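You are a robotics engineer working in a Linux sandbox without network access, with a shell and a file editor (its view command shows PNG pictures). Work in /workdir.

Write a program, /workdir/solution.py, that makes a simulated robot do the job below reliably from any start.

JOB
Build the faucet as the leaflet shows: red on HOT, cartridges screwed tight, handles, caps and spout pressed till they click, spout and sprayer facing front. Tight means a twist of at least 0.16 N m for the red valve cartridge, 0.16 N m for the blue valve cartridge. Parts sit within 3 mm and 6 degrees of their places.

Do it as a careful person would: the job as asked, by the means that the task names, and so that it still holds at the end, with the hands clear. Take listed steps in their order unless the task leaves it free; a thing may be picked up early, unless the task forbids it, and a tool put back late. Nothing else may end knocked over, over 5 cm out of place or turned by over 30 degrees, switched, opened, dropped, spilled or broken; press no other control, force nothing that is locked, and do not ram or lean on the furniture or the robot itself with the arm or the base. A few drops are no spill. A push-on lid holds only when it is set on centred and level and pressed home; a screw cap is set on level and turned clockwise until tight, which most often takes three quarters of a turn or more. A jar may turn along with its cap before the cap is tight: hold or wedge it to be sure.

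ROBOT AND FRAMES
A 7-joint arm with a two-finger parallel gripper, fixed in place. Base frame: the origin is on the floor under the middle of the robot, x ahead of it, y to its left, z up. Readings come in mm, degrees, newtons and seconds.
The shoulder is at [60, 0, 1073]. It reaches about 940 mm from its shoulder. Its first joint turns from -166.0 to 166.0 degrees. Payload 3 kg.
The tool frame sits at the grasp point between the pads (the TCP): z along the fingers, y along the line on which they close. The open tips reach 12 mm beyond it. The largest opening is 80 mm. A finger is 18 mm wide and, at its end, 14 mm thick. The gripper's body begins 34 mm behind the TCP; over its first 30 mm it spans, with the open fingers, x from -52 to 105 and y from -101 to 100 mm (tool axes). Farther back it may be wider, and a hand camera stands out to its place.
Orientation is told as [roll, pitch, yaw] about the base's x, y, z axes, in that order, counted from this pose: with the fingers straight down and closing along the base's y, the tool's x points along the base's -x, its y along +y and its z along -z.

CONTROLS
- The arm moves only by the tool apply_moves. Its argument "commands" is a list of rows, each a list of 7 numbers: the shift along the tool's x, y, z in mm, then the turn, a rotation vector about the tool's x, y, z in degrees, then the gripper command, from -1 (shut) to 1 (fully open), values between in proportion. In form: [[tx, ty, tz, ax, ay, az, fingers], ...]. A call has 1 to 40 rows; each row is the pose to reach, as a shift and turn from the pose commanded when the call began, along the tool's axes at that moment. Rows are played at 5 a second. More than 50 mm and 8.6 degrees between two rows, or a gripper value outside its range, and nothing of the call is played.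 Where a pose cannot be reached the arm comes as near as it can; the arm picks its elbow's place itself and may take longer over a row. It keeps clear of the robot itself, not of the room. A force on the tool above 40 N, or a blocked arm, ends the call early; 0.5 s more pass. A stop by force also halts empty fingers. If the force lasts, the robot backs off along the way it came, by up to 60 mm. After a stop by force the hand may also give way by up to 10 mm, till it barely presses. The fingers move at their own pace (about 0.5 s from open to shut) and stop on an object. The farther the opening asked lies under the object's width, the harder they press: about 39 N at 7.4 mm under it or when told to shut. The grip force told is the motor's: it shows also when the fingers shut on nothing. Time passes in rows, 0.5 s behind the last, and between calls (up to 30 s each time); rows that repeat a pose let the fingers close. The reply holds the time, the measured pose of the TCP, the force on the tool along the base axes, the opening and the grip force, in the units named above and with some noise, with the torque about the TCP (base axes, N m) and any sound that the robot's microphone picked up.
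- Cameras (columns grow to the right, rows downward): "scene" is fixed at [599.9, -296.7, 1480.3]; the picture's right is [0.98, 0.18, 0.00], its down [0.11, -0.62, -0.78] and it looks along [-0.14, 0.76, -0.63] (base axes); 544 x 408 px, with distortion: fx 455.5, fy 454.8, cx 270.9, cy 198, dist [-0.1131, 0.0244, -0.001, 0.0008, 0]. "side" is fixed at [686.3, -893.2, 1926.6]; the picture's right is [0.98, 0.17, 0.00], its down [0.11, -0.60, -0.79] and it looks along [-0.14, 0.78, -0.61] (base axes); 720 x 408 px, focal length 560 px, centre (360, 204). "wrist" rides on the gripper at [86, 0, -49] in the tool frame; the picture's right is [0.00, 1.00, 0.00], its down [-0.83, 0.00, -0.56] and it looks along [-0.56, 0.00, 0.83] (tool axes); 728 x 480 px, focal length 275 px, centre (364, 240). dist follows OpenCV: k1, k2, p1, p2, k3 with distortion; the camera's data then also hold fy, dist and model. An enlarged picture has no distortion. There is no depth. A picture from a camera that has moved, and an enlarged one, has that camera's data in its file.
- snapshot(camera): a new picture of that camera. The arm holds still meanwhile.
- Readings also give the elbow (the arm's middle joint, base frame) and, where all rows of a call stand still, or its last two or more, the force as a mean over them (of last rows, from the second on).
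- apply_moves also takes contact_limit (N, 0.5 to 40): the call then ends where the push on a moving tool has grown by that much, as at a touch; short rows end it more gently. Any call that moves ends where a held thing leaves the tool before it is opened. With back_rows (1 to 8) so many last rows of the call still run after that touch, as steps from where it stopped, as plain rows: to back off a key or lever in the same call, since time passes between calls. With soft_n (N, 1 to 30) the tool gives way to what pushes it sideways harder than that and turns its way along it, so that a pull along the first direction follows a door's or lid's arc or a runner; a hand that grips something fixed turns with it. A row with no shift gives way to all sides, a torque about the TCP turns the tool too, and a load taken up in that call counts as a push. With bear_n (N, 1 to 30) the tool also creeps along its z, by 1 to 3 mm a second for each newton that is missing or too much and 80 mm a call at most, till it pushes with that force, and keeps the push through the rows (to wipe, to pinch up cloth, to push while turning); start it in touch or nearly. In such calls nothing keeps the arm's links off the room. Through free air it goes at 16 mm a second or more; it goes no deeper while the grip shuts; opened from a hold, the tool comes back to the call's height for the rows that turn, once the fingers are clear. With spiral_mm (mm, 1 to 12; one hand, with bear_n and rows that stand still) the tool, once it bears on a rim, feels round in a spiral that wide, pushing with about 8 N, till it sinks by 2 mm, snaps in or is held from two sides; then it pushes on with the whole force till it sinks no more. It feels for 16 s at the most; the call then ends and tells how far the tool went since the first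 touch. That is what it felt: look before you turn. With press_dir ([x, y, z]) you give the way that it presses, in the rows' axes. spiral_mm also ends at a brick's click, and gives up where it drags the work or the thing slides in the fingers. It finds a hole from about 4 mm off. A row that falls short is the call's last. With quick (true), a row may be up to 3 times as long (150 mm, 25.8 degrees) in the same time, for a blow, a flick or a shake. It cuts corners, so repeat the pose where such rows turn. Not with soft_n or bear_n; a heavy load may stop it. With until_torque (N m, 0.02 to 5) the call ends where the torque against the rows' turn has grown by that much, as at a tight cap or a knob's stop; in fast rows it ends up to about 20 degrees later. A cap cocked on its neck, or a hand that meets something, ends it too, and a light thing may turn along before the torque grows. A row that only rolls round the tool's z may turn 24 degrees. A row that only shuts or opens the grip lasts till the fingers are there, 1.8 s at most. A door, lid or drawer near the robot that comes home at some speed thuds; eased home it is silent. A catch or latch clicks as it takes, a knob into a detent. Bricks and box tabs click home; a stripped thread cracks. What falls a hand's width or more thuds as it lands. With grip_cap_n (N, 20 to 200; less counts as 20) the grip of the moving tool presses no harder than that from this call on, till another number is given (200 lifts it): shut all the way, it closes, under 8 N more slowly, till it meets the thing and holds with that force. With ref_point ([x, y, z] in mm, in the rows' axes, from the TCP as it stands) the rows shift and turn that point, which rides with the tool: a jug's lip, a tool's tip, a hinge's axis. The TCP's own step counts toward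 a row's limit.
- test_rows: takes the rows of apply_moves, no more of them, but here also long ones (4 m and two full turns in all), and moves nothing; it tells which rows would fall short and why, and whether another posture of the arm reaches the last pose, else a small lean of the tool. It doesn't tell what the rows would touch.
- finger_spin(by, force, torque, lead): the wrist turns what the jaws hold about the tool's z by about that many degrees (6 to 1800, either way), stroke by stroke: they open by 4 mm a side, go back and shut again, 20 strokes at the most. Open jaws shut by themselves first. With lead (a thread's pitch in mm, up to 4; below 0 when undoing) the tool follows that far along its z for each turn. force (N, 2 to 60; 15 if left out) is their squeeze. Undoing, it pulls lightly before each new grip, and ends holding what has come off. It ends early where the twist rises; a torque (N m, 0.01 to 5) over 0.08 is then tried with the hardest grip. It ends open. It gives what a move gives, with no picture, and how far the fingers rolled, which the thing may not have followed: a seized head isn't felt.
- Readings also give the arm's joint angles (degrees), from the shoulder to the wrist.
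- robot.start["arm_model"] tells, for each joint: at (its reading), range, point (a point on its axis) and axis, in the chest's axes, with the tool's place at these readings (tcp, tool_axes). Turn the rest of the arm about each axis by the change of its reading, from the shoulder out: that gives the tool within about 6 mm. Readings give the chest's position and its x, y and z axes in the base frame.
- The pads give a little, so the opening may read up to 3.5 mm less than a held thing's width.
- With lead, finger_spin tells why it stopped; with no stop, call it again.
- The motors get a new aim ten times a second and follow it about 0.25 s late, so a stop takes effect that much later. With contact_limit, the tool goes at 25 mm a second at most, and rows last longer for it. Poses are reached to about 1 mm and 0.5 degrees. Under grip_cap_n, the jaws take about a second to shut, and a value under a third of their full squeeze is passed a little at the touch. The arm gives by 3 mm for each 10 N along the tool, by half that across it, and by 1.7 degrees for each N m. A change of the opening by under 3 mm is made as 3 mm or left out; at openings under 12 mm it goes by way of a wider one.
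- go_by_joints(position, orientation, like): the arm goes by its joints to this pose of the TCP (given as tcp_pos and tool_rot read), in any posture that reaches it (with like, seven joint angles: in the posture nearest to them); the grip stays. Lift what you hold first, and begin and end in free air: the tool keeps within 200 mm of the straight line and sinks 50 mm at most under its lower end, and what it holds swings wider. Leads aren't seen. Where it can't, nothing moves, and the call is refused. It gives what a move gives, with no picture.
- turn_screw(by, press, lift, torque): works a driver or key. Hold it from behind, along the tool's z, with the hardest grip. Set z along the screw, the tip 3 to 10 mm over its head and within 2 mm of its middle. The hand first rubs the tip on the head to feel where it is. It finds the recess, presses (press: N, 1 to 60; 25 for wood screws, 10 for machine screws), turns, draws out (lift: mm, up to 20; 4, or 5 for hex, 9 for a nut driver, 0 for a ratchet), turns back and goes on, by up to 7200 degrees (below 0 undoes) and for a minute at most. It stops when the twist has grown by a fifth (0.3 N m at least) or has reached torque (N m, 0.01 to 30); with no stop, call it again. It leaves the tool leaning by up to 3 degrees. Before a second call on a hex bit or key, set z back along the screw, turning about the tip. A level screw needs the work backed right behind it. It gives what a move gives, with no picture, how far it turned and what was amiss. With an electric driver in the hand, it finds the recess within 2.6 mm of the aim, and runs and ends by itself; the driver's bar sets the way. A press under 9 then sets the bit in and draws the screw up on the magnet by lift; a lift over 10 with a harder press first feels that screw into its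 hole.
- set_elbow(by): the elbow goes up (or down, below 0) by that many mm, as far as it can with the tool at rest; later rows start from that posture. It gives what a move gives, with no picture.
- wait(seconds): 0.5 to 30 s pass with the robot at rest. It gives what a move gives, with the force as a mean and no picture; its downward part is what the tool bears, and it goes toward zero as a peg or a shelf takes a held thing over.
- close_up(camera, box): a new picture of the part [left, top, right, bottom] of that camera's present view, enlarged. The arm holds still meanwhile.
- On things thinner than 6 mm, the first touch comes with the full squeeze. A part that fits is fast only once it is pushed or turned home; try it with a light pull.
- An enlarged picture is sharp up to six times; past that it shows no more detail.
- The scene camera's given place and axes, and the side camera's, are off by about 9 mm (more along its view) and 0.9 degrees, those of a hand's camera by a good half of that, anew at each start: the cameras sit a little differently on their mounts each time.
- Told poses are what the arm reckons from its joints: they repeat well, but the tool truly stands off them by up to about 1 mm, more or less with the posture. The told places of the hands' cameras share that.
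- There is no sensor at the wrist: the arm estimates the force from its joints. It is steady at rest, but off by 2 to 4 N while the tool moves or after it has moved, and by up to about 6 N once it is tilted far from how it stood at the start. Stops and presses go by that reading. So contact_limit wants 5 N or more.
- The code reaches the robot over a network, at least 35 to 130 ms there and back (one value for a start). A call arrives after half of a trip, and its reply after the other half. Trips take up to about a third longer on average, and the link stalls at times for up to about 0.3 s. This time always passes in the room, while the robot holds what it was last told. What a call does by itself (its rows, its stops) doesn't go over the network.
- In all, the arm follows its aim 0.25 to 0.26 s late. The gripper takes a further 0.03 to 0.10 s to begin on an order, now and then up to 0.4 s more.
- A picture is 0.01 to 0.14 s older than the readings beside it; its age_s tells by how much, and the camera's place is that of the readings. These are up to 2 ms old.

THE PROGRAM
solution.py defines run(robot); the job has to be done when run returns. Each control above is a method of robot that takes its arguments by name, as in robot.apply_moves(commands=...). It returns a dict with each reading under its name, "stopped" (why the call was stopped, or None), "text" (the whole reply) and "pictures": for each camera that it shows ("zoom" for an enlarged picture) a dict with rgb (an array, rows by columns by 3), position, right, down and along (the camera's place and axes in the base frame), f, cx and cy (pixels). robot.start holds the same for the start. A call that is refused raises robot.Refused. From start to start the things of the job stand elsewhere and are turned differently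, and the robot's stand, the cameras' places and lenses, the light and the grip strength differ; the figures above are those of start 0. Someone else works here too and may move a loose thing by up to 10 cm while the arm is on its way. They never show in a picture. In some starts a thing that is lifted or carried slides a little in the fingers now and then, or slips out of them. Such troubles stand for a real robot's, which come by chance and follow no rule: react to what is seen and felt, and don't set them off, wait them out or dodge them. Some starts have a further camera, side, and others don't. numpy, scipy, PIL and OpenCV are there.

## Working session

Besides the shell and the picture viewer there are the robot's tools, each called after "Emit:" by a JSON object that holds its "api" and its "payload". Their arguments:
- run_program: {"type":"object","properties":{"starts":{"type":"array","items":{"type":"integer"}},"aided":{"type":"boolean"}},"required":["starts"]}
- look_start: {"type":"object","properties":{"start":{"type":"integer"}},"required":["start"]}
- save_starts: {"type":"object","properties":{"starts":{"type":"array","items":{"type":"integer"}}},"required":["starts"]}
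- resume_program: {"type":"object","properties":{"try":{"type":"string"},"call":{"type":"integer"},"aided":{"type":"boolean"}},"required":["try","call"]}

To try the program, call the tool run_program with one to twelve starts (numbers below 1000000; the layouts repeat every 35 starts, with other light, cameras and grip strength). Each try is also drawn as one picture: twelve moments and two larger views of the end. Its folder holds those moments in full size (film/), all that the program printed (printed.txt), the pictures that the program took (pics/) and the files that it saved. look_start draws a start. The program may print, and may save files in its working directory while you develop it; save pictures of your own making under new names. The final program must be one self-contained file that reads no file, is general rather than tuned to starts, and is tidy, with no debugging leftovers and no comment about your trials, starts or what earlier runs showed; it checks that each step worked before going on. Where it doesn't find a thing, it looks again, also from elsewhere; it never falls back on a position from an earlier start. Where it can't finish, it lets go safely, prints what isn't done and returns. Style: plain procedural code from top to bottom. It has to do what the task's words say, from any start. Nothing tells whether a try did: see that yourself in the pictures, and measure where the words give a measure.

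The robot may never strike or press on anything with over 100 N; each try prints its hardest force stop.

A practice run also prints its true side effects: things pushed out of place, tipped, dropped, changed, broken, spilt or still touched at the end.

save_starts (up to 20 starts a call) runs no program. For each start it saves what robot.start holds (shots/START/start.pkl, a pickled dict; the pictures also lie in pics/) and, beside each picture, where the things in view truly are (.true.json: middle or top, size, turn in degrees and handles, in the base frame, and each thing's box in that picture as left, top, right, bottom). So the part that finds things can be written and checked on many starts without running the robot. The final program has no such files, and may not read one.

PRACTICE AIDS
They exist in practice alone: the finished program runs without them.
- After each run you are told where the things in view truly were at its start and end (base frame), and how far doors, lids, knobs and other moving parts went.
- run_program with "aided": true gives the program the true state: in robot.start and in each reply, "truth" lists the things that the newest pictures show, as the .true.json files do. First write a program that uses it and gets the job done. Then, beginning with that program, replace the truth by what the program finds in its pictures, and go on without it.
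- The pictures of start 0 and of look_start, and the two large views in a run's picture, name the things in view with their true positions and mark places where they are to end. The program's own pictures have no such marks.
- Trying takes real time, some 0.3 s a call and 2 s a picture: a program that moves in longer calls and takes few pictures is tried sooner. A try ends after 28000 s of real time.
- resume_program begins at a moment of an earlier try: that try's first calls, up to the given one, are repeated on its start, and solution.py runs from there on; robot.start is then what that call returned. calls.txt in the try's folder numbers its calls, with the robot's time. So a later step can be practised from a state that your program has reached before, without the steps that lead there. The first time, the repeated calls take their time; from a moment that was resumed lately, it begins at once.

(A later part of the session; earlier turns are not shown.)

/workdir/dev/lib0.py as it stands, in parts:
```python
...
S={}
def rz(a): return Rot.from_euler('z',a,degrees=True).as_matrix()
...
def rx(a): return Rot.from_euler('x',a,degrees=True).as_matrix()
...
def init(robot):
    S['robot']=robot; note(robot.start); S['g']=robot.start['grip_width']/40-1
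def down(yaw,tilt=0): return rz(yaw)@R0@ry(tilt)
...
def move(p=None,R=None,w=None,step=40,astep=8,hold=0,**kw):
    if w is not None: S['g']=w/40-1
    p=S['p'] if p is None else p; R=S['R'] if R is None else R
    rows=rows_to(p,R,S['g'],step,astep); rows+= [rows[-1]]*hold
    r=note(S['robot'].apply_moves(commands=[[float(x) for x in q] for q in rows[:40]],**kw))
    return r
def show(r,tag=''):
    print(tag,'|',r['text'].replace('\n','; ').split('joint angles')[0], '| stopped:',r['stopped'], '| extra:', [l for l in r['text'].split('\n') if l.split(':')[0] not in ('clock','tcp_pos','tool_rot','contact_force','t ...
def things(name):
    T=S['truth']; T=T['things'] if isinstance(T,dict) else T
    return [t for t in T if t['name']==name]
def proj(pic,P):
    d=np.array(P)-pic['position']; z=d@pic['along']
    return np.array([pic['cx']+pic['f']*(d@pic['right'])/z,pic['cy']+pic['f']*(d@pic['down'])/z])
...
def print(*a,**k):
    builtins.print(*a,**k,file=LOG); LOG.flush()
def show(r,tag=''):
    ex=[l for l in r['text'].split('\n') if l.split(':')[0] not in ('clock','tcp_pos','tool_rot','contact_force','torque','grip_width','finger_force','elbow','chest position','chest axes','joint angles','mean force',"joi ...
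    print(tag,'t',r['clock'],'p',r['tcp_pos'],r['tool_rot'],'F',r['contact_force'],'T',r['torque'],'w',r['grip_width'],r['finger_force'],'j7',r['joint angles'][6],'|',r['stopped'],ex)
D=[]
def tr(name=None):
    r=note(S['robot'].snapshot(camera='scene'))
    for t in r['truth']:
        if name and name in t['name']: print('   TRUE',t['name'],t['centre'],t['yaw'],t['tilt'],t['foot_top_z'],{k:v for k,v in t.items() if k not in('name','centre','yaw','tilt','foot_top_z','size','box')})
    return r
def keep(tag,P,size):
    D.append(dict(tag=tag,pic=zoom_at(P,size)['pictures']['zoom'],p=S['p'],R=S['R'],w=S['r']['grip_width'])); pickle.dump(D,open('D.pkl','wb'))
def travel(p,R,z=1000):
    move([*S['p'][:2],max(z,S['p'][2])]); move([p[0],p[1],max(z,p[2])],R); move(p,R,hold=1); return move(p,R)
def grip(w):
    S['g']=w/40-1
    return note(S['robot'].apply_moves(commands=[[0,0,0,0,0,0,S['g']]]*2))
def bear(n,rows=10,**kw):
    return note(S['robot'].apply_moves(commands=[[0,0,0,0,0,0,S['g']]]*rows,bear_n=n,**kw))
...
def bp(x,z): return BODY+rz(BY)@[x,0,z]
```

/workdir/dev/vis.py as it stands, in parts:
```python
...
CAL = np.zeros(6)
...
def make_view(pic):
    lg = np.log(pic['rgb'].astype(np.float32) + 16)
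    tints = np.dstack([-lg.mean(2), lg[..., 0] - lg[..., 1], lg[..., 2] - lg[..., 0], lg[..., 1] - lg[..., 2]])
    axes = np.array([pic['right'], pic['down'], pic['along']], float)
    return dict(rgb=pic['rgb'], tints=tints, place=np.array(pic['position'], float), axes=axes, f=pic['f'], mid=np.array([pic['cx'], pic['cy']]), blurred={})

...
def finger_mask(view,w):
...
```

```bash
cd /workdir; cat dev/summ.txt | head -150; cat dev/reach.py; cat dev/last.py; cat dev/mont.py
```

```text
0 tcp [251.0, 366.4, 1015.5] [0.0, 0.0, 0.0] ['scene', 'wrist', 'side'] body [549.0, 473.0, 792.0] -46.0 [350.0, 110.0, 80.0] sh [-0.0, 0.2, 1073.2]
     blue index cap            158   -146 z   7  [19.0, 19.0, 14.0] yaw   -80 tilt   0  r=557
     blue ringed handle        224   -126 z  19  [44.0, 44.0, 39.0] yaw     0 tilt   0  r=598
     blue valve cartridge      240     39 z  26  [28.0, 28.0, 53.0] yaw     0 tilt   0  r=758
     gooseneck spout          -350     20 z 108  [30.0, 144.0, 220.0] yaw     0 tilt   3  r=783
     gray kit board             -0    -40 z  11  [840.0, 330.0, 46.0] yaw     0 tilt   0  r=640
     red index cap            -102   -132 z   7  [19.0, 19.0, 14.0] yaw    66 tilt   0  r=558
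     red ringed handle        -226   -124 z  19  [44.0, 44.0, 39.0] yaw     0 tilt   0  r=600
     red valve cartridge      -240     41 z  26  [28.0, 28.0, 53.0] yaw     0 tilt   0  r=760
     side sprayer              340     51 z  56  [30.0, 46.0, 113.0] yaw     0 tilt   0  r=806
     spout collar             -311   -125 z   9  [44.0, 44.0, 18.0] yaw    82 tilt   0  r=637
     valve cover              -214   -223 z  12  [44.0, 42.0, 36.0] yaw   179 tilt  20  r=505
     valve cover                15   -115 z  18  [44.0, 42.0, 36.0] yaw  -103 tilt   0  r=566
1 tcp [426.9, -274.9, 1014.8] [0.1, 0.0, 0.0] ['scene', 'wrist', 'side'] body [453.0, -356.0, 792.0] -137.0 [350.0, 110.0, 80.0] sh [-0.2, -0.1, 1073.2]
     blue index cap            140   -112 z   7  [19.0, 19.0, 14.0] yaw   124 tilt   0  r=427
     blue ringed handle        225   -125 z  19  [44.0, 44.0, 39.0] yaw     0 tilt   0  r=442
     blue valve cartridge      240     40 z  26  [28.0, 28.0, 53.0] yaw     0 tilt   0  r=601
     faucet leaflet             96    298 z 121  [420.0, 193.0, 265.0] yaw     7 tilt   0  r=828
     gooseneck spout          -351     18 z 108  [30.0, 144.0, 220.0] yaw     0 tilt   3  r=675
     gray kit board             -0    -40 z  11  [840.0, 330.0, 46.0] yaw     0 tilt   0  r=491
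     red index cap            -119   -125 z   7  [19.0, 19.0, 14.0] yaw     0 tilt   0  r=435
     red ringed handle        -225   -125 z  19  [44.0, 44.0, 39.0] yaw     0 tilt   0  r=485
     red valve cartridge      -222     23 z  15  [28.0, 28.0, 53.0] yaw   -29 tilt  84  r=613
     side sprayer              340     52 z  56  [30.0, 46.0, 113.0] yaw     0 tilt   0  r=651
     spout collar             -171    102 z   9  [44.0, 44.0, 18.0] yaw   -19 tilt   0  r=667
     valve cover               -35   -180 z  18  [44.0, 42.0, 36.0] yaw   -91 tilt   0  r=358
     valve cover               316   -165 z  18  [44.0, 42.0, 36.0] yaw   148 tilt   0  r=454
2 tcp [35.6, 476.8, 1082.1] [-0.1, 0.0, 0.0] ['scene', 'wrist', 'side'] body [394.0, 472.0, 792.0] -46.0 [350.0, 110.0, 80.0] sh [0.1, 0.0, 1073.2]
     blue index cap            122   -124 z   7  [19.0, 19.0, 14.0] yaw     0 tilt   0  r=444
     blue ringed handle        226   -124 z  19  [44.0, 44.0, 39.0] yaw     0 tilt   0  r=460
     blue valve cartridge      240     42 z  26  [28.0, 28.0, 53.0] yaw     0 tilt   0  r=624
     gooseneck spout          -350     17 z 108  [30.0, 144.0, 220.0] yaw     0 tilt   3  r=743
     red index cap            -153   -124 z   7  [19.0, 19.0, 14.0] yaw     5 tilt   0  r=515
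     red ringed handle        -223   -126 z  19  [44.0, 44.0, 39.0] yaw     0 tilt   0  r=552
     red valve cartridge      -240     38 z  26  [28.0, 28.0, 53.0] yaw     0 tilt   0  r=699
     side sprayer              340     54 z  56  [30.0, 46.0, 113.0] yaw     0 tilt   0  r=664
     spout collar              -94    119 z   9  [44.0, 44.0, 18.0] yaw    37 tilt   0  r=716
     valve cover              -280    138 z  13  [44.0, 42.0, 36.0] yaw    52 tilt  24  r=805
     valve cover                37     98 z  18  [44.0, 42.0, 36.0] yaw  -159 tilt   0  r=669
3 tcp [463.7, 216.1, 1096.7] [0.0, 0.0, 0.0] ['scene', 'wrist', 'side'] body [446.0, 626.0, 792.0] -44.0 [350.0, 110.0, 80.0] sh [-0.0, -0.1, 1073.0]
     blue index cap            144   -205 z   7  [19.0, 19.0, 14.0] yaw     2 tilt   0  r=513
     blue ringed handle        249   -203 z  19  [44.0, 44.0, 39.0] yaw     2 tilt   0  r=523
     blue valve cartridge      260    -37 z  26  [28.0, 28.0, 53.0] yaw     2 tilt   0  r=689
     gooseneck spout          -330    -74 z 108  [30.0, 144.0, 220.0] yaw     1 tilt   3  r=808
     red index cap            -151   -231 z   7  [19.0, 19.0, 14.0] yaw   -19 tilt   0  r=577
     red ringed handle        -201   -215 z  19  [44.0, 44.0, 39.0] yaw     2 tilt   0  r=618
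     red valve cartridge      -221    -51 z  26  [28.0, 28.0, 53.0] yaw     2 tilt   0  r=767
     side sprayer              359    -22 z  56  [30.0, 46.0, 113.0] yaw     2 tilt   0  r=725
     spout collar             -183   -300 z   7  [44.0, 44.0, 18.0] yaw   128 tilt  32  r=539
     valve cover              -350   -196 z  18  [44.0, 42.0, 36.0] yaw   -23 tilt   0  r=728
     valve cover               285   -274 z  18  [44.0, 42.0, 36.0] yaw   -39 tilt   0  r=463
4 tcp [435.4, 213.0, 1053.5] [-0.1, 0.1, 0.1] ['scene', 'wrist', 'side'] body [670.0, 60.0, 792.0] -90.0 [350.0, 110.0, 80.0] sh [0.1, -0.1, 1073.1]
     blue index cap            119   -125 z   7  [19.0, 19.0, 14.0] yaw     0 tilt   0  r=489
     blue ringed handle        224   -125 z  19  [44.0, 44.0, 39.0] yaw     0 tilt   0  r=512
     blue valve cartridge      240     39 z  26  [28.0, 28.0, 53.0] yaw     0 tilt   0  r=673
     gooseneck spout          -351     21 z 108  [30.0, 144.0, 220.0] yaw    -1 tilt   3  r=753
     gray kit board             -1    -40 z  11  [840.0, 330.0, 46.0] yaw     0 tilt   0  r=573
     red index cap            -139   -139 z   7  [19.0, 19.0, 14.0] yaw   155 tilt   0  r=511
     red ringed handle        -245   -127 z  19  [44.0, 44.0, 39.0] yaw   171 tilt   0  r=571
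     red valve cartridge      -240     41 z  26  [28.0, 28.0, 53.0] yaw     0 tilt   0  r=717
     side sprayer              340     51 z  56  [30.0, 46.0, 113.0] yaw     0 tilt   0  r=718
     spout collar               38   -140 z   9  [44.0, 44.0, 18.0] yaw  -177 tilt   0  r=471
     valve cover              -328   -117 z  18  [44.0, 42.0, 36.0] yaw   -86 tilt   0  r=627
     valve cover               106    100 z  18  [44.0, 42.0, 36.0] yaw   155 tilt   0  r=711
5 tcp [504.3, -35.3, 1101.0] [0.0, -0.1, 0.0] ['scene', 'wrist', 'side'] body [575.0, 48.0, 792.0] -90.0 [350.0, 110.0, 80.0] sh [0.0, 0.0, 1073.1]
     blue index cap            121   -124 z   7  [19.0, 19.0, 14.0] yaw     0 tilt   0  r=398
     blue ringed handle        226   -124 z  19  [44.0, 44.0, 39.0] yaw     0 tilt   0  r=430
     blue valve cartridge      240     41 z  26  [28.0, 28.0, 53.0] yaw     0 tilt   0  r=588
     gooseneck spout          -350     17 z 108  [30.0, 144.0, 220.0] yaw     0 tilt   3  r=664
     gray kit board             -0    -40 z  11  [840.0, 330.0, 46.0] yaw     0 tilt   0  r=477
     red index cap            -150   -127 z   7  [19.0, 19.0, 14.0] yaw  -164 tilt   0  r=436
     red ringed handle        -224   -126 z  19  [44.0, 44.0, 39.0] yaw     0 tilt   0  r=475
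     red valve cartridge      -240     39 z  26  [28.0, 28.0, 53.0] yaw     0 tilt   0  r=624
     side sprayer              340     54 z  56  [30.0, 46.0, 113.0] yaw     0 tilt   0  r=640
     spout collar             -200   -193 z   9  [44.0, 44.0, 18.0] yaw    30 tilt   0  r=406
     valve cover              -414     22 z  18  [44.0, 42.0, 36.0] yaw   -71 tilt   0  r=708
     valve cover               312   -162 z  18  [44.0, 42.0, 36.0] yaw  -138 tilt   0  r=441
6 tcp [398.9, 98.0, 1100.3] [0.1, 0.0, 0.1] ['scene', 'wrist', 'side'] body [531.0, 484.0, 792.0] -45.0 [350.0, 110.0, 80.0] sh [0.0, -0.2, 1073.0]
     blue index cap            120   -125 z   7  [19.0, 19.0, 14.0] yaw     0 tilt   0  r=561
     blue ringed handle        218   -111 z  19  [44.0, 44.0, 39.0] yaw  -155 tilt   0  r=602
     blue valve cartridge      240     40 z  26  [28.0, 28.0, 53.0] yaw     0 tilt   0  r=752
     gooseneck spout          -351     18 z 108  [30.0, 144.0, 220.0] yaw     0 tilt   3  r=781
     red index cap            -175   -122 z   7  [19.0, 19.0, 14.0] yaw  -173 tilt   0  r=584
     red ringed handle        -226   -125 z  19  [44.0, 44.0, 39.0] yaw     0 tilt   0  r=598
     red valve cartridge      -226     22 z  15  [28.0, 28.0, 53.0] yaw   -67 tilt  84  r=736
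     side sprayer              339     52 z  56  [30.0, 46.0, 113.0] yaw     0 tilt   0  r=799
     spout collar             -186   -216 z   5  [44.0, 44.0, 18.0] yaw   129 tilt  25  r=499
     valve cover              -419     88 z  18  [44.0, 42.0, 36.0] yaw   143 tilt   0  r=876
     valve cover               106   -182 z  18  [44.0, 42.0, 36.0] yaw  -112 tilt   0  r=502
7 tcp [154.9, 483.0, 1002.3] [0.0, 0.0, 0.0] ['scene', 'wrist', 'side'] body [521.0, 623.0, 792.0] 131.0 [350.0, 110.0, 80.0] sh [0.1, 0.0, 1072.9]
     blue index cap           -153    186 z   7  [19.0, 19.0, 14.0] yaw    35 tilt   0  r=570
     blue ringed handle       -227    175 z  19  [44.0, 44.0, 39.0] yaw  -101 tilt   0  r=585
     blue valve cartridge     -210      7 z  14  [28.0, 28.0, 53.0] yaw     8 tilt  86  r=751
     gooseneck spout           347     94 z 108  [30.0, 144.0, 220.0] yaw  -175 tilt   3  r=839
     gray kit board             -8    119 z  11  [840.0, 330.0, 46.0] yaw  -174 tilt   0  r=657
     red index cap             103    216 z   7  [19.0, 19.0, 14.0] yaw  -174 tilt   0  r=605
     red ringed handle         208    226 z  19  [44.0, 44.0, 39.0] yaw  -174 tilt   0  r=650
     red valve cartridge       239     63 z  26  [28.0, 28.0, 53.0] yaw  -174 tilt   0  r=804
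     side sprayer             -338     -6 z  56  [30.0, 46.0, 113.0] yaw  -174 tilt   0  r=781
     spout collar             -146    251 z   9  [44.0, 44.0, 18.0] yaw  -123 tilt   0  r=506
     valve cover                77    287 z  18  [44.0, 42.0, 36.0] yaw   135 tilt   0  r=530
     valve cover               -69    296 z  13  [44.0, 42.0, 36.0] yaw   124 tilt  22  r=471
8 tcp [453.2, -171.8, 1081.6] [0.0, 0.1, 0.0] ['scene', 'wrist', 'side'] body [719.0, -91.0, 792.0] -88.0 [350.0, 110.0, 80.0] sh [-0.1, -0.2, 1073.1]
     blue index cap             91   -159 z   7  [19.0, 19.0, 14.0] yaw    33 tilt   0  r=537
     blue ringed handle        180   -166 z  19  [44.0, 44.0, 39.0] yaw    -3 tilt   0  r=571
     blue valve cartridge      231     16 z  13  [28.0, 28.0, 53.0] yaw    -1 tilt  90  r=755
     gooseneck spout          -388      4 z 108  [30.0, 144.0, 220.0] yaw    -3 tilt   3  r=714
     gray kit board            -41    -72 z  11  [840.0, 330.0, 46.0] yaw    -3 tilt   0  r=588
     red index cap            -206   -139 z   7  [19.0, 19.0, 14.0] yaw   -53 tilt   0  r=525
     red ringed handle        -269   -146 z  19  [44.0, 44.0, 39.0] yaw    -3 tilt   0  r=533
     red valve cartridge      -276     20 z  26  [28.0, 28.0, 53.0] yaw    -3 tilt   0  r=694
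     side sprayer              303      4 z  56  [30.0, 46.0, 113.0] yaw    -3 tilt   0  r=781
     spout collar               61   -218 z   9  [44.0, 44.0, 18.0] yaw   -97 tilt   0  r=471
     valve cover              -471     17 z  14  [44.0, 42.0, 36.0] yaw  -106 tilt  25  r=762
     valve cover               286    -99 z  18  [44.0, 42.0, 36.0] yaw   -26 tilt   0  r=685
9 tcp [473.7, -76.7, 1025.6] [0.0, 0.1, 0.0] ['scene', 'wrist', 'side'] body [614.0, -439.0, 792.0] 33.0 [350.0, 110.0, 80.0] sh [-0.1, 0.2, 1073.1]
     blue index cap           -133    111 z   7  [19.0, 19.0, 14.0] yaw  -166 tilt   0  r=566
     blue ringed handle       -235     85 z  19  [44.0, 44.0, 39.0] yaw  -166 tilt   0  r=585
     blue valve cartridge     -207    -79 z  26  [28.0, 28.0, 53.0] yaw  -166 tilt   0  r=749
     gooseneck spout           359     89 z 108  [30.0, 144.0, 220.0] yaw  -166 tilt   3  r=825
     gray kit board              5     59 z  11  [840.0, 330.0, 46.0] yaw  -166 tilt   0  r=653
     red index cap             134    169 z   7  [19.0, 19.0, 14.0] yaw    52 tilt   0  r=616
     red ringed handle         202    197 z  19  [44.0, 44.0, 39.0] yaw  -166 tilt   0  r=637
     red valve cartridge       257     41 z  26  [28.0, 28.0, 53.0] yaw  -166 tilt   0  r=793
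     side sprayer             -301   -115 z  56  [30.0, 46.0, 113.0] yaw  -166 tilt   0  r=789
     spout collar             -302      1 z   9  [44.0, 44.0, 18.0] yaw   156 tilt   0  r=674
     valve cover               278    232 z  18  [44.0, 42.0, 36.0] yaw   162 tilt   0  r=668
     valve cover              -228    155 z  18  [44.0, 42.0, 36.0] yaw  -136 tilt   0  r=515
10 tcp [375.6, 307.2, 1039.3] [0.1, 0.0, 0.0] ['scene', 'wrist', 'side'] body [550.0, 568.0, 792.0] 136.0 [350.0, 110.0, 80.0] sh [-0.0, -0.0, 1073.0]
     blue index cap            -85    137 z   7  [19.0, 19.0, 14.0] yaw  -180 tilt   0  r=614
     blue ringed handle       -189    136 z  19  [44.0, 44.0, 39.0] yaw  -180 tilt   0  r=631
     blue valve cartridge     -204    -29 z  26  [28.0, 28.0, 53.0] yaw  -180 tilt   0  r=795
     gooseneck spout           387     -6 z 108  [30.0, 144.0, 220.0] yaw  -180 tilt   3  r=868
     gray kit board             36     52 z  11  [840.0, 330.0, 46.0] yaw  -180 tilt   0  r=702
     red index cap             155    137 z   7  [19.0, 19.0, 14.0] yaw  -180 tilt   0  r=643
     red ringed handle         250    158 z  19  [44.0, 44.0, 39.0] yaw  -142 tilt   0  r=659
     red valve cartridge       276    -27 z  26  [28.0, 28.0, 53.0] yaw  -180 tilt   0  r=838
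     side sprayer             -298    -31 z  56  [30.0, 46.0, 113.0] yaw   -38 tilt   0  r=821
     spout collar             -105    230 z   4  [44.0, 44.0, 18.0] yaw   162 tilt  22  r=523
     valve cover               253     51 z  18  [44.0, 42.0, 36.0] yaw   -18 tilt   0  r=758
     valve cover              -367     42 z  18  [44.0, 42.0, 36.0] yaw   -45 tilt   0  r=778
11 tcp [436.1, -49.3, 1088.3] [0.1, 0.0, -0.1] ['scene', 'wrist', 'side'] body [672.0, 50.0, 792.0] -89.0 [350.0, 110.0, 80.0] sh [0.2, -0.0, 1072.9]
     blue index cap            121   -124 z   7  [19.0, 19.0, 14.0] yaw     0 tilt   0  r=495
     blue ringed handle        226   -123 z  19  [44.0, 44.0, 39.0] yaw     0 tilt   0  r=524
     blue valve cartridge      240     42 z  26  [28.0, 28.0, 53.0] yaw     0 tilt   0  r=685
     gooseneck spout          -351     17 z 108  [30.0, 144.0, 220.0] yaw     0 tilt   3  r=741
     gray kit board              0    -40 z  11  [840.0, 330.0, 46.0] yaw     0 tilt   0  r=574
     red index cap            -121   -111 z   7  [19.0, 19.0, 14.0] yaw   -54 tilt   0  r=527
     red ringed handle        -224   -113 z  19  [44.0, 44.0, 39.0] yaw   -66 tilt   0  r=565
     red valve cartridge      -247     19 z  15  [28.0, 28.0, 53.0] yaw  -114 tilt  83  r=694
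import json,glob,numpy as np
LAY={}
for s in range(35):
    T={}
    for f in glob.glob(f'/workdir/shots/{s}/pics/*.true.json'):
        for t in json.load(open(f))['things']: T[(t['name'],tuple(t['centre']))]=t
    LAY[s]=list(T.values())
def Rz(a): a=np.radians(a); return np.array([[np.cos(a),-np.sin(a)],[np.sin(a),np.cos(a)]])
if __name__=='__main__':
  for s,T in LAY.items():
    g=lambda n:[t for t in T if t['name']==n]
    r=lambda p:np.hypot(p[0]-60,p[1]); be=lambda p:np.degrees(np.arctan2(p[1],p[0]-60))
    w=lambda a:(a+180)%360-180
    b=g('faucet body')[0]; P=[b['centre'][:2]+Rz(b['yaw'])@[x,0] for x in(-135,-35,65,140)]
    sp=g('gooseneck spout')[0]; st=sp['centre'][:2]+Rz(sp['yaw'])@[0,62]
    y=g('side sprayer')[0]
    print(s,'hot/post/cold/holder',[int(r(p)) for p in P],'back-vs-radial post %4d holder %4d'%(w(b['yaw']+90-be(P[1])),w(b['yaw']+90-be(P[3]))),'| stem r %d ang %d'%(r(st),w(sp['yaw']+90-be(st))),'| sprayer r %d ang %d'%(r(y['centre']),w(y['yaw']+90-be(y['centre']))),'| carts',[(int(r(t['centre'])),t['tilt']) for t in g('red valve cartridge')+g('blue valve cartridge')],'cov',[(int(r(t['centre'])),t['tilt']) for t in g('valve cover')+g('spout collar')])
import pickle,sys,cv2,glob
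sys.path.insert(0,'/workdir/dev')
from mont import mont
d=sorted(glob.glob('/workdir/runs/*'))[-1]
print(d); print(open(d+'/log.txt').read())
D=pickle.load(open(d+'/D.pkl','rb'))
mont([x['pic']['rgb'][::-1,::-1,::-1][:,124:604].copy() for x in D],'/tmp/m.png',5,0.65,labels=[x['tag'] for x in D])
import sys,cv2,numpy as np
def mont(files,out,cols=3,scale=1.0,labels=None):
    ims=[cv2.imread(f) if isinstance(f,str) else f for f in files]
    h=max(i.shape[0] for i in ims); w=max(i.shape[1] for i in ims)
    rows=(len(ims)+cols-1)//cols
    M=np.zeros((rows*h,cols*w,3),np.uint8)
    for k,i in enumerate(ims):
        i=i.copy()
        lab=labels[k] if labels else (files[k][-28:] if isinstance(files[k],str) else str(k))
        cv2.putText(i,lab,(4,14),0,0.45,(0,255,255),1)
        M[k//cols*h:k//cols*h+i.shape[0],k%cols*w:k%cols*w+i.shape[1]]=i
    if scale!=1: M=cv2.resize(M,None,fx=scale,fy=scale,interpolation=cv2.INTER_AREA)
    cv2.imwrite(out,M)
if __name__=='__main__':
    mont(sys.argv[4:],sys.argv[1],int(sys.argv[2]),float(sys.argv[3]))
```

View /workdir/start0/pics/000_scene.png

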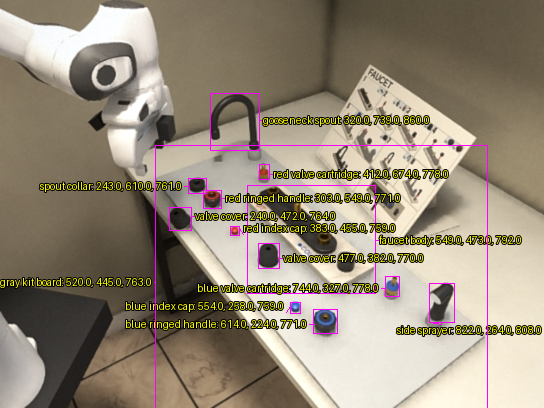

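```bash
cd /workdir; python3 dev/reach.py; ls runs; ls runs/011*; cat dev/e7.py; ls shots/0 shots/0/pics
```

```text
0 hot/post/cold/holder [693, 681, 683, 694] back-vs-radial post   -2 holder   11 | stem r 839 ang -24 | sprayer r 806 ang 24 | carts [(760, 0), (758, 0)] cov [(505, 20), (565, 0), (636, 0)]
1 hot/post/cold/holder [558, 534, 528, 536] back-vs-radial post   -8 holder   10 | stem r 725 ang -33 | sprayer r 651 ang 26 | carts [(612, 84), (601, 0)] cov [(357, 0), (453, 0), (666, 0)]
2 hot/post/cold/holder [617, 585, 569, 569] back-vs-radial post  -14 holder    3 | stem r 792 ang -35 | sprayer r 664 ang 20 | carts [(698, 0), (624, 0)] cov [(805, 24), (669, 0), (715, 0)]
3 hot/post/cold/holder [775, 743, 724, 718] back-vs-radial post  -14 holder   -1 | stem r 858 ang -33 | sprayer r 725 ang 18 | carts [(767, 0), (689, 0)] cov [(728, 0), (462, 0), (538, 32)]
4 hot/post/cold/holder [640, 617, 610, 615] back-vs-radial post   -8 holder    7 | stem r 805 ang -31 | sprayer r 717 ang 22 | carts [(716, 0), (673, 0)] cov [(627, 0), (711, 0), (470, 0)]
5 hot/post/cold/holder [546, 521, 515, 523] back-vs-radial post   -9 holder   10 | stem r 715 ang -33 | sprayer r 639 ang 27 | carts [(624, 0), (588, 0)] cov [(708, 0), (440, 0), (406, 0)]
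6 hot/post/cold/holder [690, 676, 677, 687] back-vs-radial post   -3 holder   10 | stem r 837 ang -25 | sprayer r 799 ang 24 | carts [(735, 84), (751, 0)] cov [(875, 0), (502, 0), (499, 25)]
7 hot/post/cold/holder [757, 768, 791, 816] back-vs-radial post  170 holder  157 | stem r 891 ang -30 | sprayer r 781 ang 18 | carts [(804, 0), (751, 86)] cov [(529, 0), (471, 22), (505, 0)]
8 hot/post/cold/holder [655, 660, 679, 702] back-vs-radial post    6 holder   21 | stem r 770 ang -23 | sprayer r 780 ang 29 | carts [(694, 0), (754, 90)] cov [(761, 25), (685, 0), (471, 0)]
9 hot/post/cold/holder [675, 696, 730, 763] back-vs-radial post  164 holder  151 | stem r 878 ang -29 | sprayer r 788 ang 19 | carts [(792, 0), (748, 0)] cov [(667, 0), (514, 0), (673, 0)]
10 hot/post/cold/holder [754, 749, 756, 770] back-vs-radial post  179 holder  166 | stem r 922 ang -27 | sprayer r 820 ang 160 | carts [(838, 0), (794, 0)] cov [(757, 0), (778, 0), (523, 22)]
11 hot/post/cold/holder [637, 617, 613, 620] back-vs-radial post   -6 holder    9 | stem r 794 ang -29 | sprayer r 731 ang 24 | carts [(693, 83), (684, 0)] cov [(454, 0), (774, 0), (419, 0)]
12 hot/post/cold/holder [638, 599, 575, 568] back-vs-radial post  -18 holder   -1 | stem r 821 ang -38 | sprayer r 649 ang 16 | carts [(724, 0), (615, 0)] cov [(487, 0), (451, 0), (525, 0)]
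13 hot/post/cold/holder [653, 615, 592, 585] back-vs-radial post -161 holder -178 | stem r 771 ang -31 | sprayer r 688 ang 24 | carts [(682, 0), (623, 90)] cov [(359, 25), (680, 0), (624, 0)]
14 hot/post/cold/holder [645, 632, 635, 648] back-vs-radial post   -2 holder   12 | stem r 794 ang -25 | sprayer r 765 ang 26 | carts [(712, 0), (714, 0)] cov [(536, 0), (621, 0), (753, 0)]
15 hot/post/cold/holder [775, 767, 771, 783] back-vs-radial post   -1 holder   11 | stem r 841 ang -25 | sprayer r 797 ang 24 | carts [(760, 0), (751, 0)] cov [(606, 0), (625, 0), (518, 25)]
16 hot/post/cold/holder [615, 603, 608, 622] back-vs-radial post   -1 holder   14 | stem r 804 ang -27 | sprayer r 754 ang 24 | carts [(721, 0), (706, 0)] cov [(613, 0), (691, 0), (478, 0)]
17 hot/post/cold/holder [708, 682, 670, 671] back-vs-radial post  -10 holder    3 | stem r 874 ang -31 | sprayer r 761 ang 18 | carts [(786, 0), (723, 0)] cov [(782, 0), (610, 0), (527, 0)]
18 hot/post/cold/holder [667, 655, 657, 668] back-vs-radial post   -3 holder   12 | stem r 815 ang -25 | sprayer r 783 ang 25 | carts [(735, 0), (734, 0)] cov [(507, 0), (772, 0), (663, 0)]
19 hot/post/cold/holder [622, 613, 620, 635] back-vs-radial post    0 holder   15 | stem r 646 ang -18 | sprayer r 756 ang 39 | carts [(579, 0), (687, 0)] cov [(346, 0), (801, 27), (395, 0)]
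20 hot/post/cold/holder [566, 564, 580, 602] back-vs-radial post    3 holder   20 | stem r 621 ang -20 | sprayer r 732 ang 40 | carts [(547, 83), (661, 0)] cov [(625, 0), (761, 17), (359, 32)]
21 hot/post/cold/holder [709, 682, 669, 668] back-vs-radial post  -11 holder    3 | stem r 875 ang -31 | sprayer r 758 ang 18 | carts [(786, 0), (743, 90)] cov [(770, 0), (520, 0), (578, 0)]
22 hot/post/cold/holder [746, 758, 783, 809] back-vs-radial post  169 holder  157 | stem r 903 ang -31 | sprayer r 768 ang 140 | carts [(814, 0), (740, 0)] cov [(598, 24), (489, 23), (558, 0)]
23 hot/post/cold/holder [630, 616, 619, 631] back-vs-radial post   -3 holder   12 | stem r 781 ang -27 | sprayer r 748 ang 27 | carts [(699, 0), (697, 0)] cov [(508, 0), (429, 0), (470, 0)]
24 hot/post/cold/holder [728, 676, 635, 613] back-vs-radial post  -28 holder  -13 | stem r 828 ang -31 | sprayer r 728 ang 21 | carts [(739, 0), (686, 0)] cov [(586, 0), (448, 0), (612, 0)]
25 hot/post/cold/holder [670, 640, 624, 623] back-vs-radial post  -13 holder    2 | stem r 842 ang -33 | sprayer r 713 ang 18 | carts [(751, 0), (662, 84)] cov [(659, 0), (744, 0), (775, 0)]
26 hot/post/cold/holder [482, 579, 676, 750] back-vs-radial post  103 holder  100 | stem r 847 ang -33 | sprayer r 724 ang 19 | carts [(757, 0), (674, 85)] cov [(686, 0), (443, 0), (604, 0)]
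27 hot/post/cold/holder [585, 553, 538, 539] back-vs-radial post -166 holder  175 | stem r 700 ang -21 | sprayer r 759 ang 34 | carts [(627, 0), (696, 0)] cov [(440, 0), (711, 0), (382, 0)]
28 hot/post/cold/holder [688, 651, 628, 620] back-vs-radial post  -17 holder   -2 | stem r 868 ang -36 | sprayer r 696 ang 14 | carts [(773, 0), (664, 0)] cov [(547, 0), (575, 0), (770, 0)]
29 hot/post/cold/holder [604, 586, 584, 595] back-vs-radial post -174 holder  168 | stem r 781 ang -36 | sprayer r 645 ang 21 | carts [(686, 0), (605, 0)] cov [(416, 0), (408, 0), (446, 0)]
30 hot/post/cold/holder [625, 595, 581, 582] back-vs-radial post  -12 holder    4 | stem r 798 ang -34 | sprayer r 677 ang 20 | carts [(705, 0), (637, 0)] cov [(839, 0), (754, 0), (529, 0)]
31 hot/post/cold/holder [625, 594, 579, 579] back-vs-radial post  -13 holder    3 | stem r 801 ang -34 | sprayer r 673 ang 20 | carts [(707, 0), (633, 0)] cov [(754, 0), (651, 0), (572, 0)]
32 hot/post/cold/holder [692, 678, 679, 689] back-vs-radial post   -3 holder   10 | stem r 837 ang -25 | sprayer r 802 ang 24 | carts [(757, 0), (755, 0)] cov [(812, 0), (855, 90), (466, 27)]
33 hot/post/cold/holder [749, 744, 752, 766] back-vs-radial post    0 holder   13 | stem r 844 ang -23 | sprayer r 817 ang 25 | carts [(766, 0), (769, 0)] cov [(766, 0), (696, 0), (573, 0)]
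34 hot/post/cold/holder [581, 567, 571, 584] back-vs-radial post -176 holder  165 | stem r 745 ang -34 | sprayer r 642 ang 24 | carts [(652, 0), (596, 0)] cov [(414, 0), (333, 0), (452, 31)]
003_start0
004_start0
005_start0
006_start0
007_start0
008_start0
009_start0
010_start0
011_start0
D.pkl
calls.txt
film
film.png
log.txt
pics
printed.txt
solution.py
def orbit(n,P,h,size,w):
    grip(w); travel(P+[0,0,h+70],down(BY+90),930)
    for dy,dz,tilt in [(0,70,0),(0,25,0),(0,0,0),(-90,0,0),(-90,50,0),(90,50,0),(90,0,0),(170,0,0),(170,25,0),(0,60,-25),(0,50,25)]:
        R=down(BY+90+dy,tilt)
        if tilt: move(P+[0,0,h+70],down(BY+90))
        move(P+[0,0,h]-R[:,2]*dz,R,hold=1); keep(n,P+[0,0,h*.8],size)
    move(P+[0,0,h+80],down(BY+90))
def shift(P,R,h,Q):
    grip(62); travel(P+[0,0,h+60],R,1000); move(P+[0,0,h],R,step=15,contact_limit=10); grip(0); move(S['p']+[0,0,50],step=15)
    travel(Q+[0,0,h+8],down(BY+90),1000); move(Q+[0,0,h-5],step=3,contact_limit=5); grip(62); move(S['p']+[0,0,70])
def run(robot):
    init(robot)
    T=S['truth']
    def at(n,k=0):
        t=[t for t in T if t['name']==n][k]; return np.array([*t['centre'][:2],752.])
    move(S['p'],down(BY+90))
    orbit('cover',np.array([477,382,752.]),22,70,70)
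    orbit('cap',at('blue index cap'),15,40,50)
    orbit('handle',at('blue ringed handle'),24,70,70)
    Q=BODY+rz(BY)@[90,-170,0]
    shift(at('spout collar'),down(BY+90),14,Q); orbit('collar',Q,14,65,62)
    Q=BODY+rz(BY)@[310,-130,0]
    shift(at('blue valve cartridge'),down(BY+15),28,Q); orbit('cart',Q,28,80,60)
shots/0:
pics
start.pkl

shots/0/pics:
000_scene.json
000_scene.png
000_scene.true.json
000_side.json
000_side.png
000_side.true.json
000_wrist.json
000_wrist.png
000_wrist.true.json
```

```bash
cd /workdir; cat dev/e6.py; tail -30 runs/010_start0/log.txt | cut -c1-260; tail -5 runs/010_start0/calls.txt; cat shots/0/pics/000_scene.true.json | head -c 3000
```

```text
CAL[:]=np.r_[1.52,0.87,-4.02,np.radians([-0.22,0.3,0.17])]
def see(tag,P,size):
    keep(tag,P,size); return finger_mask(make_view(D[-1]['pic']),S['r']['grip_width'])
def mark(shape,p,R,v):
    D[-1]['raw']=D[-1].get('raw',D[-1]['pic']['rgb'])
    D[-1]['pic']=dict(D[-1]['pic'],rgb=draw(shape,p,R,v,img=D[-1]['pic']['rgb'][...,::-1].copy())[...,::-1]); pickle.dump(D,open('D.pkl','wb'))
def do(n,shape,P,Rp,gp,Rg,x,z0,Rq=None,size=80,w=62,force=20,look=0):
    """P,Rp: part pose; gp: grasp point in part; z0: bottom height above the board at hover"""
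    G=P+Rp@gp
    grip(w); travel(G-Rg[:,2]*60,Rg,1010); show(move(G,Rg,step=15,hold=1,contact_limit=10),'down'); show(grip(0),'grip')
    hp,hR=S['R'].T@(P-S['p']),S['R'].T@Rp
    show(move(S['p']+[0,0,70],step=15,hold=1),'lift')
    v=see(n,S['p']+S['R']@(hp+hR@[0,0,look]) if look else S['p'],size); p,R=v['tool']
    q,Q,sc=fit(shape,p+R@hp,R@hR,[v],[3,3,3,5,5,3],(4,3,2,1.2,.8),gp); mark(shape,q,Q,v)
    print('inhand',(R.T@(q-p)-hp).round(2),Rot.from_matrix(R.T@Q@hR.T).as_rotvec(degrees=True).round(1),sc)
    hp,hR=R.T@(q-p),R.T@Q
    Rt=down(BY+90) if Rq is None else Rq@hR.T
    travel(bp(x,z0)-Rt@hp,Rt,1010 if n[0]!='g' else 1080)
    v=see(n+' hover',bp(x,z0),110); v0=finger_mask(make_view(robot_.snapshot(camera='wrist')['pictures']['wrist']),S['r']['grip_width']); p,R=v['tool']
    q,Q,sc=fit(shape,p+R@hp,R@hR,[v,v0],[2,2,1,3,3,3],(2,1.2,.8),gp); mark(shape,q,Q,v)
    b,B,sb=fit(BODYS[2:] if n!='x' else BODYS,BODY,rz(BY),[v,v0],[3,3,.5,0,0,1],(3,2,1.2,.8))
    print('hover',(R.T@(q-p)-hp).round(2),Rot.from_matrix(R.T@Q@hR.T).as_rotvec(degrees=True).round(1),sc,'body',b.round(2),sb)
    d=b+B@[x,0,z0]-q; print('corr',d.round(2))
    show(move(S['p']+d),'aligned'); off=S['p'][2]-z0; print('TCP z for bottom at board:',off)
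    show(move(S['p']-[0,0,75],step=3,contact_limit=5),'touch'); print('bottom',S['p'][2]-off); tr(n)
    for f in (6,12,force):
        show(bear(f,8),'bear%d'%f); print('bottom',S['p'][2]-off); tr(n)
    see(n+' done',bp(x,z0-10),110)
    show(grip(w),'open'); move(S['p']-S['R'][:,2]*60); tr(n)
def run(robot):
    global robot_; robot_=robot
    init(robot); tr()
    T=S['truth']
    def at(n,k=0):
        t=[t for t in T if t['name']==n][k]; return np.array([*t['centre'][:2],752.])
    R=down(BY+90); I=rz(BY)
    do('valve cover',COVER,np.array([477,382,752.]),I,[0,0,22],R,65,95)
    do('blue ringed handle',handle_shape(BLUE),at('blue ringed handle'),I,[0,0,24],R,65,97)
    do('blue index cap',cap_shape(BLUE),at('blue index cap'),I,[0,0,14.],R,65,120,w=36,size=50)
    do('spout collar',COLLAR,at('spout collar'),I,[0,0,14],R,-35,88)
bear12 t 323.6 p [594.9, 426.7, 870.3] [0.1, 0.2, 43.8] F [-6.6, -4.3, 10.8] T [0.08, -0.02, 0.03] w 17.9 39.4 j7 -18.2 | None ['heard: snap']
bottom 107.0
   TRUE blue index cap [595.0, 426.0, 864.0] -126.0 1 [857.0, 872.0] {}
bear20 t 325.9 p [594.7, 426.6, 868.9] [0.1, -0.2, 43.8] F [-11.0, -7.0, 19.6] T [0.11, -0.01, 0.0] w 17.9 38.7 j7 -18.4 | None ['heard: snap']
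bottom 105.60000000000002
   TRUE blue index cap [594.0, 426.0, 863.0] -125.0 1 [856.0, 871.0] {}
open t 328.2 p [594.6, 426.6, 868.9] [0.2, -0.5, 43.8] F [-0.5, -0.3, 1.3] T [0.13, 0.01, -0.03] w 35.9 0.2 j7 -18.4 | None []
   TRUE blue index cap [594.0, 426.0, 863.0] -125.0 0 [856.0, 871.0] {}
down t 340.3 p [242.6, 610.0, 766.3] [0.3, 0.3, 43.8] F [1.6, 0.0, 2.1] T [0.1, 0.11, 0.01] w 61.9 0.0 j7 17.6 | None []
grip t 341.6 p [242.6, 609.9, 766.4] [0.3, 0.3, 43.8] F [1.5, 0.3, 2.2] T [0.06, 0.13, 0.02] w 43.0 38.7 j7 17.6 | None []
lift t 343.4 p [241.4, 609.8, 836.7] [0.3, 0.4, 43.8] F [-0.8, -0.6, 0.1] T [0.07, -0.08, -0.04] w 43.0 39.2 j7 18.8 | None []
inhand [-0.33  0.12  0.23] [-0.   0.6  0. ] 1.0
hover [-0.15 -0.03  0.03] [ 0.1 -0.1 -0. ] 0.9399866183166918 body [549.25 473.03 751.71] 0.6524627009589298
corr [-0.75 -1.11 -0.34]
aligned t 351.3 p [524.2, 497.3, 854.9] [-0.1, 0.1, 43.8] F [0.1, 0.9, 0.9] T [0.08, -0.13, -0.27] w 43.0 38.8 j7 -9.2 | None []
TCP z for bottom at board: 766.9
touch t 353.9 p [524.1, 497.7, 834.1] [-0.6, 0.0, 43.7] F [-1.3, 0.2, 1.5] T [0.08, -0.2, -0.07] w 43.0 38.7 j7 -9.0 | stopped in row 10: the force on the tool changed by as much as was asked; the commanded pose now lies on the row's line, as far along as the 
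bottom 67.20000000000005
   TRUE spout collar [524.0, 498.0, 829.0] 36.0 1 [819.0, 838.0] {}
bear6 t 356.3 p [524.1, 497.5, 833.6] [-0.8, -0.1, 43.9] F [-1.0, 0.0, 5.8] T [-0.07, -0.33, -0.21] w 43.0 39.1 j7 -9.1 | None []
bottom 66.70000000000005
   TRUE spout collar [524.0, 498.0, 828.0] 36.0 1 [819.0, 838.0] {}
bear12 t 358.6 p [524.4, 497.7, 832.2] [-1.6, -0.2, 43.9] F [-0.2, -1.8, 12.0] T [-0.4, -0.55, 0.0] w 43.0 39.5 j7 -8.5 | None []
bottom 65.30000000000007
   TRUE spout collar [525.0, 498.0, 827.0] 36.0 2 [817.0, 837.0] {}
bear20 t 361.0 p [524.3, 498.1, 829.8] [-2.5, -0.4, 44.0] F [-4.0, -2.2, 18.7] T [-1.04, -0.85, -0.21] w 43.0 38.6 j7 -7.9 | None []
bottom 62.89999999999998
   TRUE spout collar [525.0, 498.0, 824.0] 36.0 3 [814.0, 835.0] {}
open t 362.5 p [525.0, 498.6, 829.6] [-2.5, -0.7, 43.7] F [-3.1, 0.5, 18.3] T [-1.16, -1.29, -0.23] w 62.1 0.0 j7 -7.6 | None []
   TRUE spout collar [524.0, 497.0, 797.0] 35.0 0 [788.0, 806.0] {}
174 361.1 s snapshot
175 361.2 s close_up
176 362.5 s apply_moves
177 363.6 s apply_moves
178 363.7 s snapshot
{"time_s": 0.0, "things": [{"name": "faucet body", "centre": [549.0, 473.0, 792.0], "size": [350.0, 110.0, 80.0], "yaw": -46.0, "tilt": 0, "foot_top_z": [752.0, 832.0], "box": [247, 185, 375, 293]}, {"name": "valve cover", "centre": [240.0, 472.0, 764.0], "size": [44.0, 42.0, 36.0], "yaw": 133.0, "tilt": 20, "foot_top_z": [740.0, 788.0], "box": [169, 207, 191, 230]}, {"name": "valve cover", "centre": [477.0, 382.0, 770.0], "size": [44.0, 42.0, 36.0], "yaw": -149.0, "tilt": 0, "foot_top_z": [752.0, 788.0], "box": [258, 243, 279, 268]}, {"name": "spout collar", "centre": [243.0, 610.0, 761.0], "size": [44.0, 44.0, 18.0], "yaw": 36.0, "tilt": 0, "foot_top_z": [752.0, 770.0], "box": [188, 178, 206, 193]}, {"name": "side sprayer",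 "centre": [822.0, 264.0, 808.0], "size": [30.0, 46.0, 113.0], "yaw": -46.0, "tilt": 0, "foot_top_z": [752.0, 865.0], "box": [429, 283, 454, 322]}, {"name": "red valve cartridge", "centre": [412.0, 674.0, 778.0], "size": [28.0, 28.0, 53.0], "yaw": -46.0, "tilt": 0, "foot_top_z": [752.0, 805.0], "box": [259, 164, 269, 179]}, {"name": "red ringed handle", "centre": [303.0, 549.0, 771.0], "size": [44.0, 44.0, 39.0], "yaw": -46.0, "tilt": 0, "foot_top_z": [752.0, 791.0], "box": [203, 190, 221, 208]}, {"name": "red index cap", "centre": [383.0, 455.0, 759.0], "size": [19.0, 19.0, 14.0], "yaw": 20.0, "tilt": 0, "foot_top_z": [752.0, 766.0], "box": [230, 226, 239, 235]}, {"name": "blue valve cartridge", "centre": [744.0, 327.0, 778.0], "size": [28.0, 28.0, 53.0], "yaw": -46.0, "tilt": 0, "foot_top_z": [752.0, 805.0], "box": [385, 276, 399, 296]}, {"name": "blue ringed handle", "centre": [614.0, 224.0, 771.0], "size": [44.0, 44.0, 39.0], "yaw": -46.0, "tilt": 0, "foot_top_z": [752.0, 791.0], "box": [313, 309, 337, 333]}, {"name": "blue index cap", "centre": [554.0, 258.0, 759.0], "size": [19.0, 19.0, 14.0], "yaw": -126.0, "tilt": 0, "foot_top_z": [752.0, 766.0], "box": [290, 302, 300, 313]}, {"name": "gooseneck spout", "centre": [320.0, 739.0, 860.0], "size": [30.0, 144.0, 220.0], "yaw": -46.0, "tilt": 3, "foot_top_z": [747.0, 973.0], "box": [210, 93, 259, 150]}, {"name": "gray kit board", "centre": [520.0, 445.0, 763.0], "size": [840.0, 330.0, 46.0], "yaw": -46.0, "tilt": 0, "foot_top_z": [740.0, 786.0], "box": [155, 145, 487, 416]}]}
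```

```bash
cd /workdir; rm -f /tmp/m.png; python3 dev/mont.py /tmp/m.png 3 0.9 shots/{7,10,22,26,32,13}/pics/000_scene.png
```

```text
(no output)
```

View /tmp/m.png

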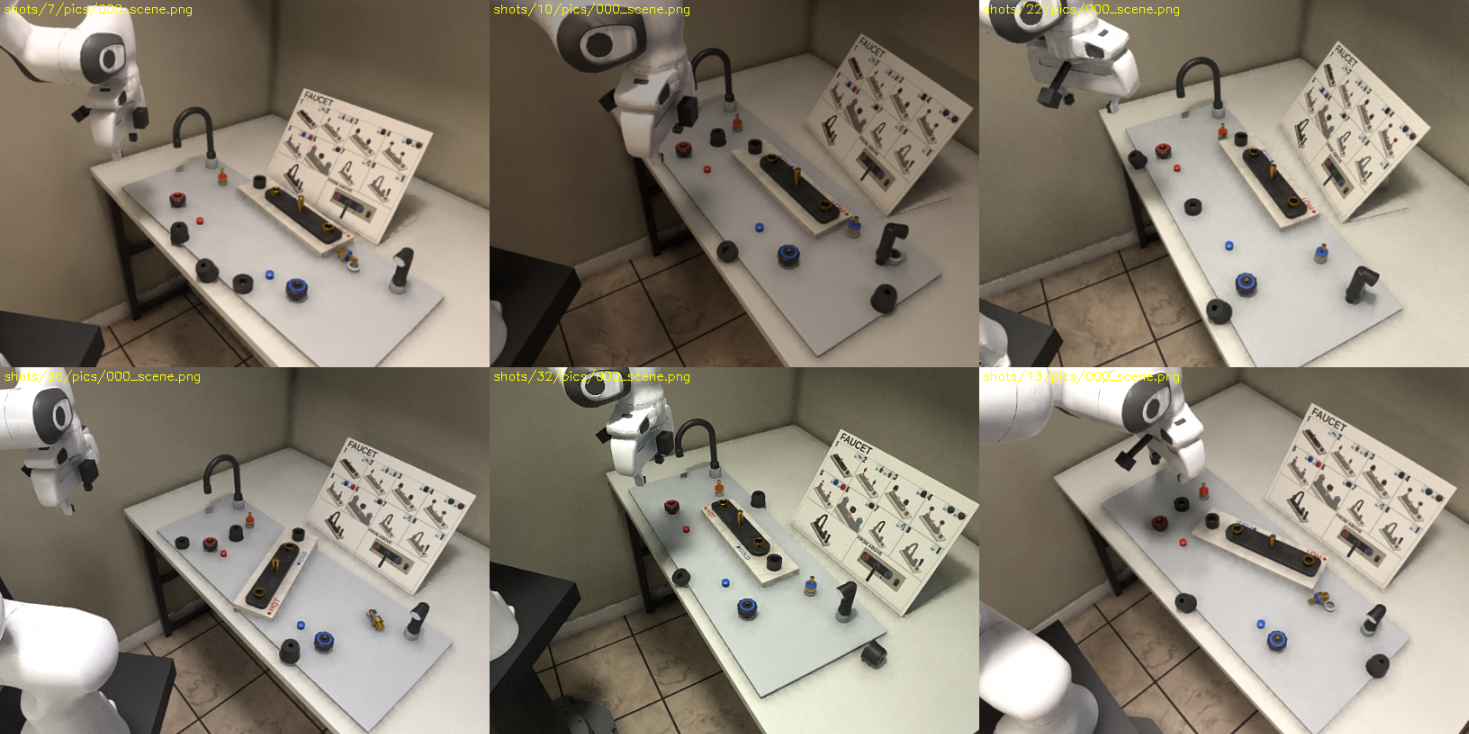

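```bash
cd /workdir; cat > dev/e8.py <<'EOF'
CAL[:]=np.r_[1.62,0.87,-4.7,np.radians([-0.26,0.3,0.19])]
def see(tag,P,size):
    keep(tag,P,size); return finger_mask(make_view(D[-1]['pic']),S['r']['grip_width'])
def scene(tag,P,size):
    pic=robot_.start['pictures']['scene']; u=proj(pic,P); h=size/2*pic['f']/((P-pic['position'])@pic['along']); w=h*544/408
    z=robot_.close_up(camera='scene',box=[int(max(0,u[0]-w)),int(max(0,u[1]-h)),int(min(544,u[0]+w)),int(min(408,u[1]+h))])['pictures']['zoom']
    D.append(dict(tag=tag,pic=dict(z,rgb=np.ascontiguousarray(cv2.resize(z['rgb'],(728,480))[::-1,::-1])),raw=z,p=S['p'],R=S['R'],w=0)); pickle.dump(D,open('D.pkl','wb'))
def run(robot):
    global robot_; robot_=robot
    init(robot); tr()
    T=S['truth']
    def at(n,k=0):
        t=[t for t in T if t['name']==n][k]; return np.array([*t['centre'][:2],752.])
    R=down(BY+90); I=rz(BY)
    P=at('spout collar')+[0,0,14]
    grip(62); travel(P+[0,0,60],R,1010); move(P,R,step=15,hold=1); grip(0); travel(bp(-35,104),R,1000)
    show(move(bp(-35,51),step=3,contact_limit=6),'collar'); grip(62); move(S['p']+[0,0,150]); tr('collar')
    # spout
    Rs=I@rx(3); foot=at('gooseneck spout')+I@[0,62.5+5.7,1]
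    gp=np.array([0,-58,207.]); G=foot+Rs@gp; Rg=Rs@down(90)
    grip(50); travel(G+[0,0,50],Rg,1040); see('spout before',foot+[0,0,60],160); show(move(G,Rg,step=15,hold=1,contact_limit=10),'down'); show(grip(0),'grip'); tr('spout')
    show(move(S['p']+Rs@[0,0,60],step=10,hold=1),'lift'); tr('spout'); see('spout lifted',foot+[0,0,100],160); scene('lifted',foot+[0,0,60],160)
    travel(bp(-35,95)+I@gp,R,1070); tr('spout'); see('hover',bp(-35,90),120); scene('hover',bp(-35,90),160)
    t=things('gooseneck spout')[0]; Rn=rz(t['yaw'])@rx(0); print(t)
    d=bp(-35,0)-(np.array(t['centre'])+Rn@[0,57.2,0]); d[2]=0; print('corr',d)
    show(move(S['p']-[0,0,70],step=3,contact_limit=5),'touch'); print('bottom',S['p'][2]-752-207); tr('spout')
    for f in (6,12,20,28):
        r=bear(f,8); show(r,'bear%d'%f); print('bottom',S['p'][2]-752-207); tr('spout')
        if 'snap' in r['text']: break
    see('pressed',bp(-35,60),120); scene('pressed',bp(-35,70),160)
    show(grip(50),'open'); move(S['p']+[0,0,50]); tr('spout'); tr('body')
    # sprayer
    foot=at('side sprayer')+I@[0,8.4,0]; gp=np.array([0,0,98.]); Rg=down(BY+90,-15)
    grip(50); travel(foot+gp-Rg[:,2]*50,Rg,1060); see('spr before',foot+[0,0,50],160); show(move(foot+gp,Rg,step=15,hold=1,contact_limit=10),'down'); show(grip(0),'grip'); tr('sprayer')
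    show(move(S['p']+[0,0,60],step=10,hold=1),'lift'); tr('sprayer'); see('spr lifted',foot+[0,0,90],120); scene('lifted',foot+[0,0,70],160)
    travel(bp(140,60)+gp,Rg,930); tr('sprayer'); see('hover',bp(140,60),120); scene('hover',bp(140,70),160)
    show(move(S['p']-[0,0,60],step=3,contact_limit=5),'touch'); print('bottom',S['p'][2]-752-98); tr('sprayer')
    for f in (6,12,20):
        r=bear(f,8,press_dir=list(Rg.T@[0,0,-1.])); show(r,'bear%d'%f); print('bottom',S['p'][2]-752-98); tr('sprayer')
        if 'snap' in r['text']: break
    see('pressed',bp(140,50),120); scene('pressed',bp(140,70),160)
    show(grip(50),'open'); move(S['p']+[0,0,60]); tr('sprayer')
EOF
cat dev/lib0.py dev/vis.py dev/e8.py > solution.py
```

```text
(no output)
```

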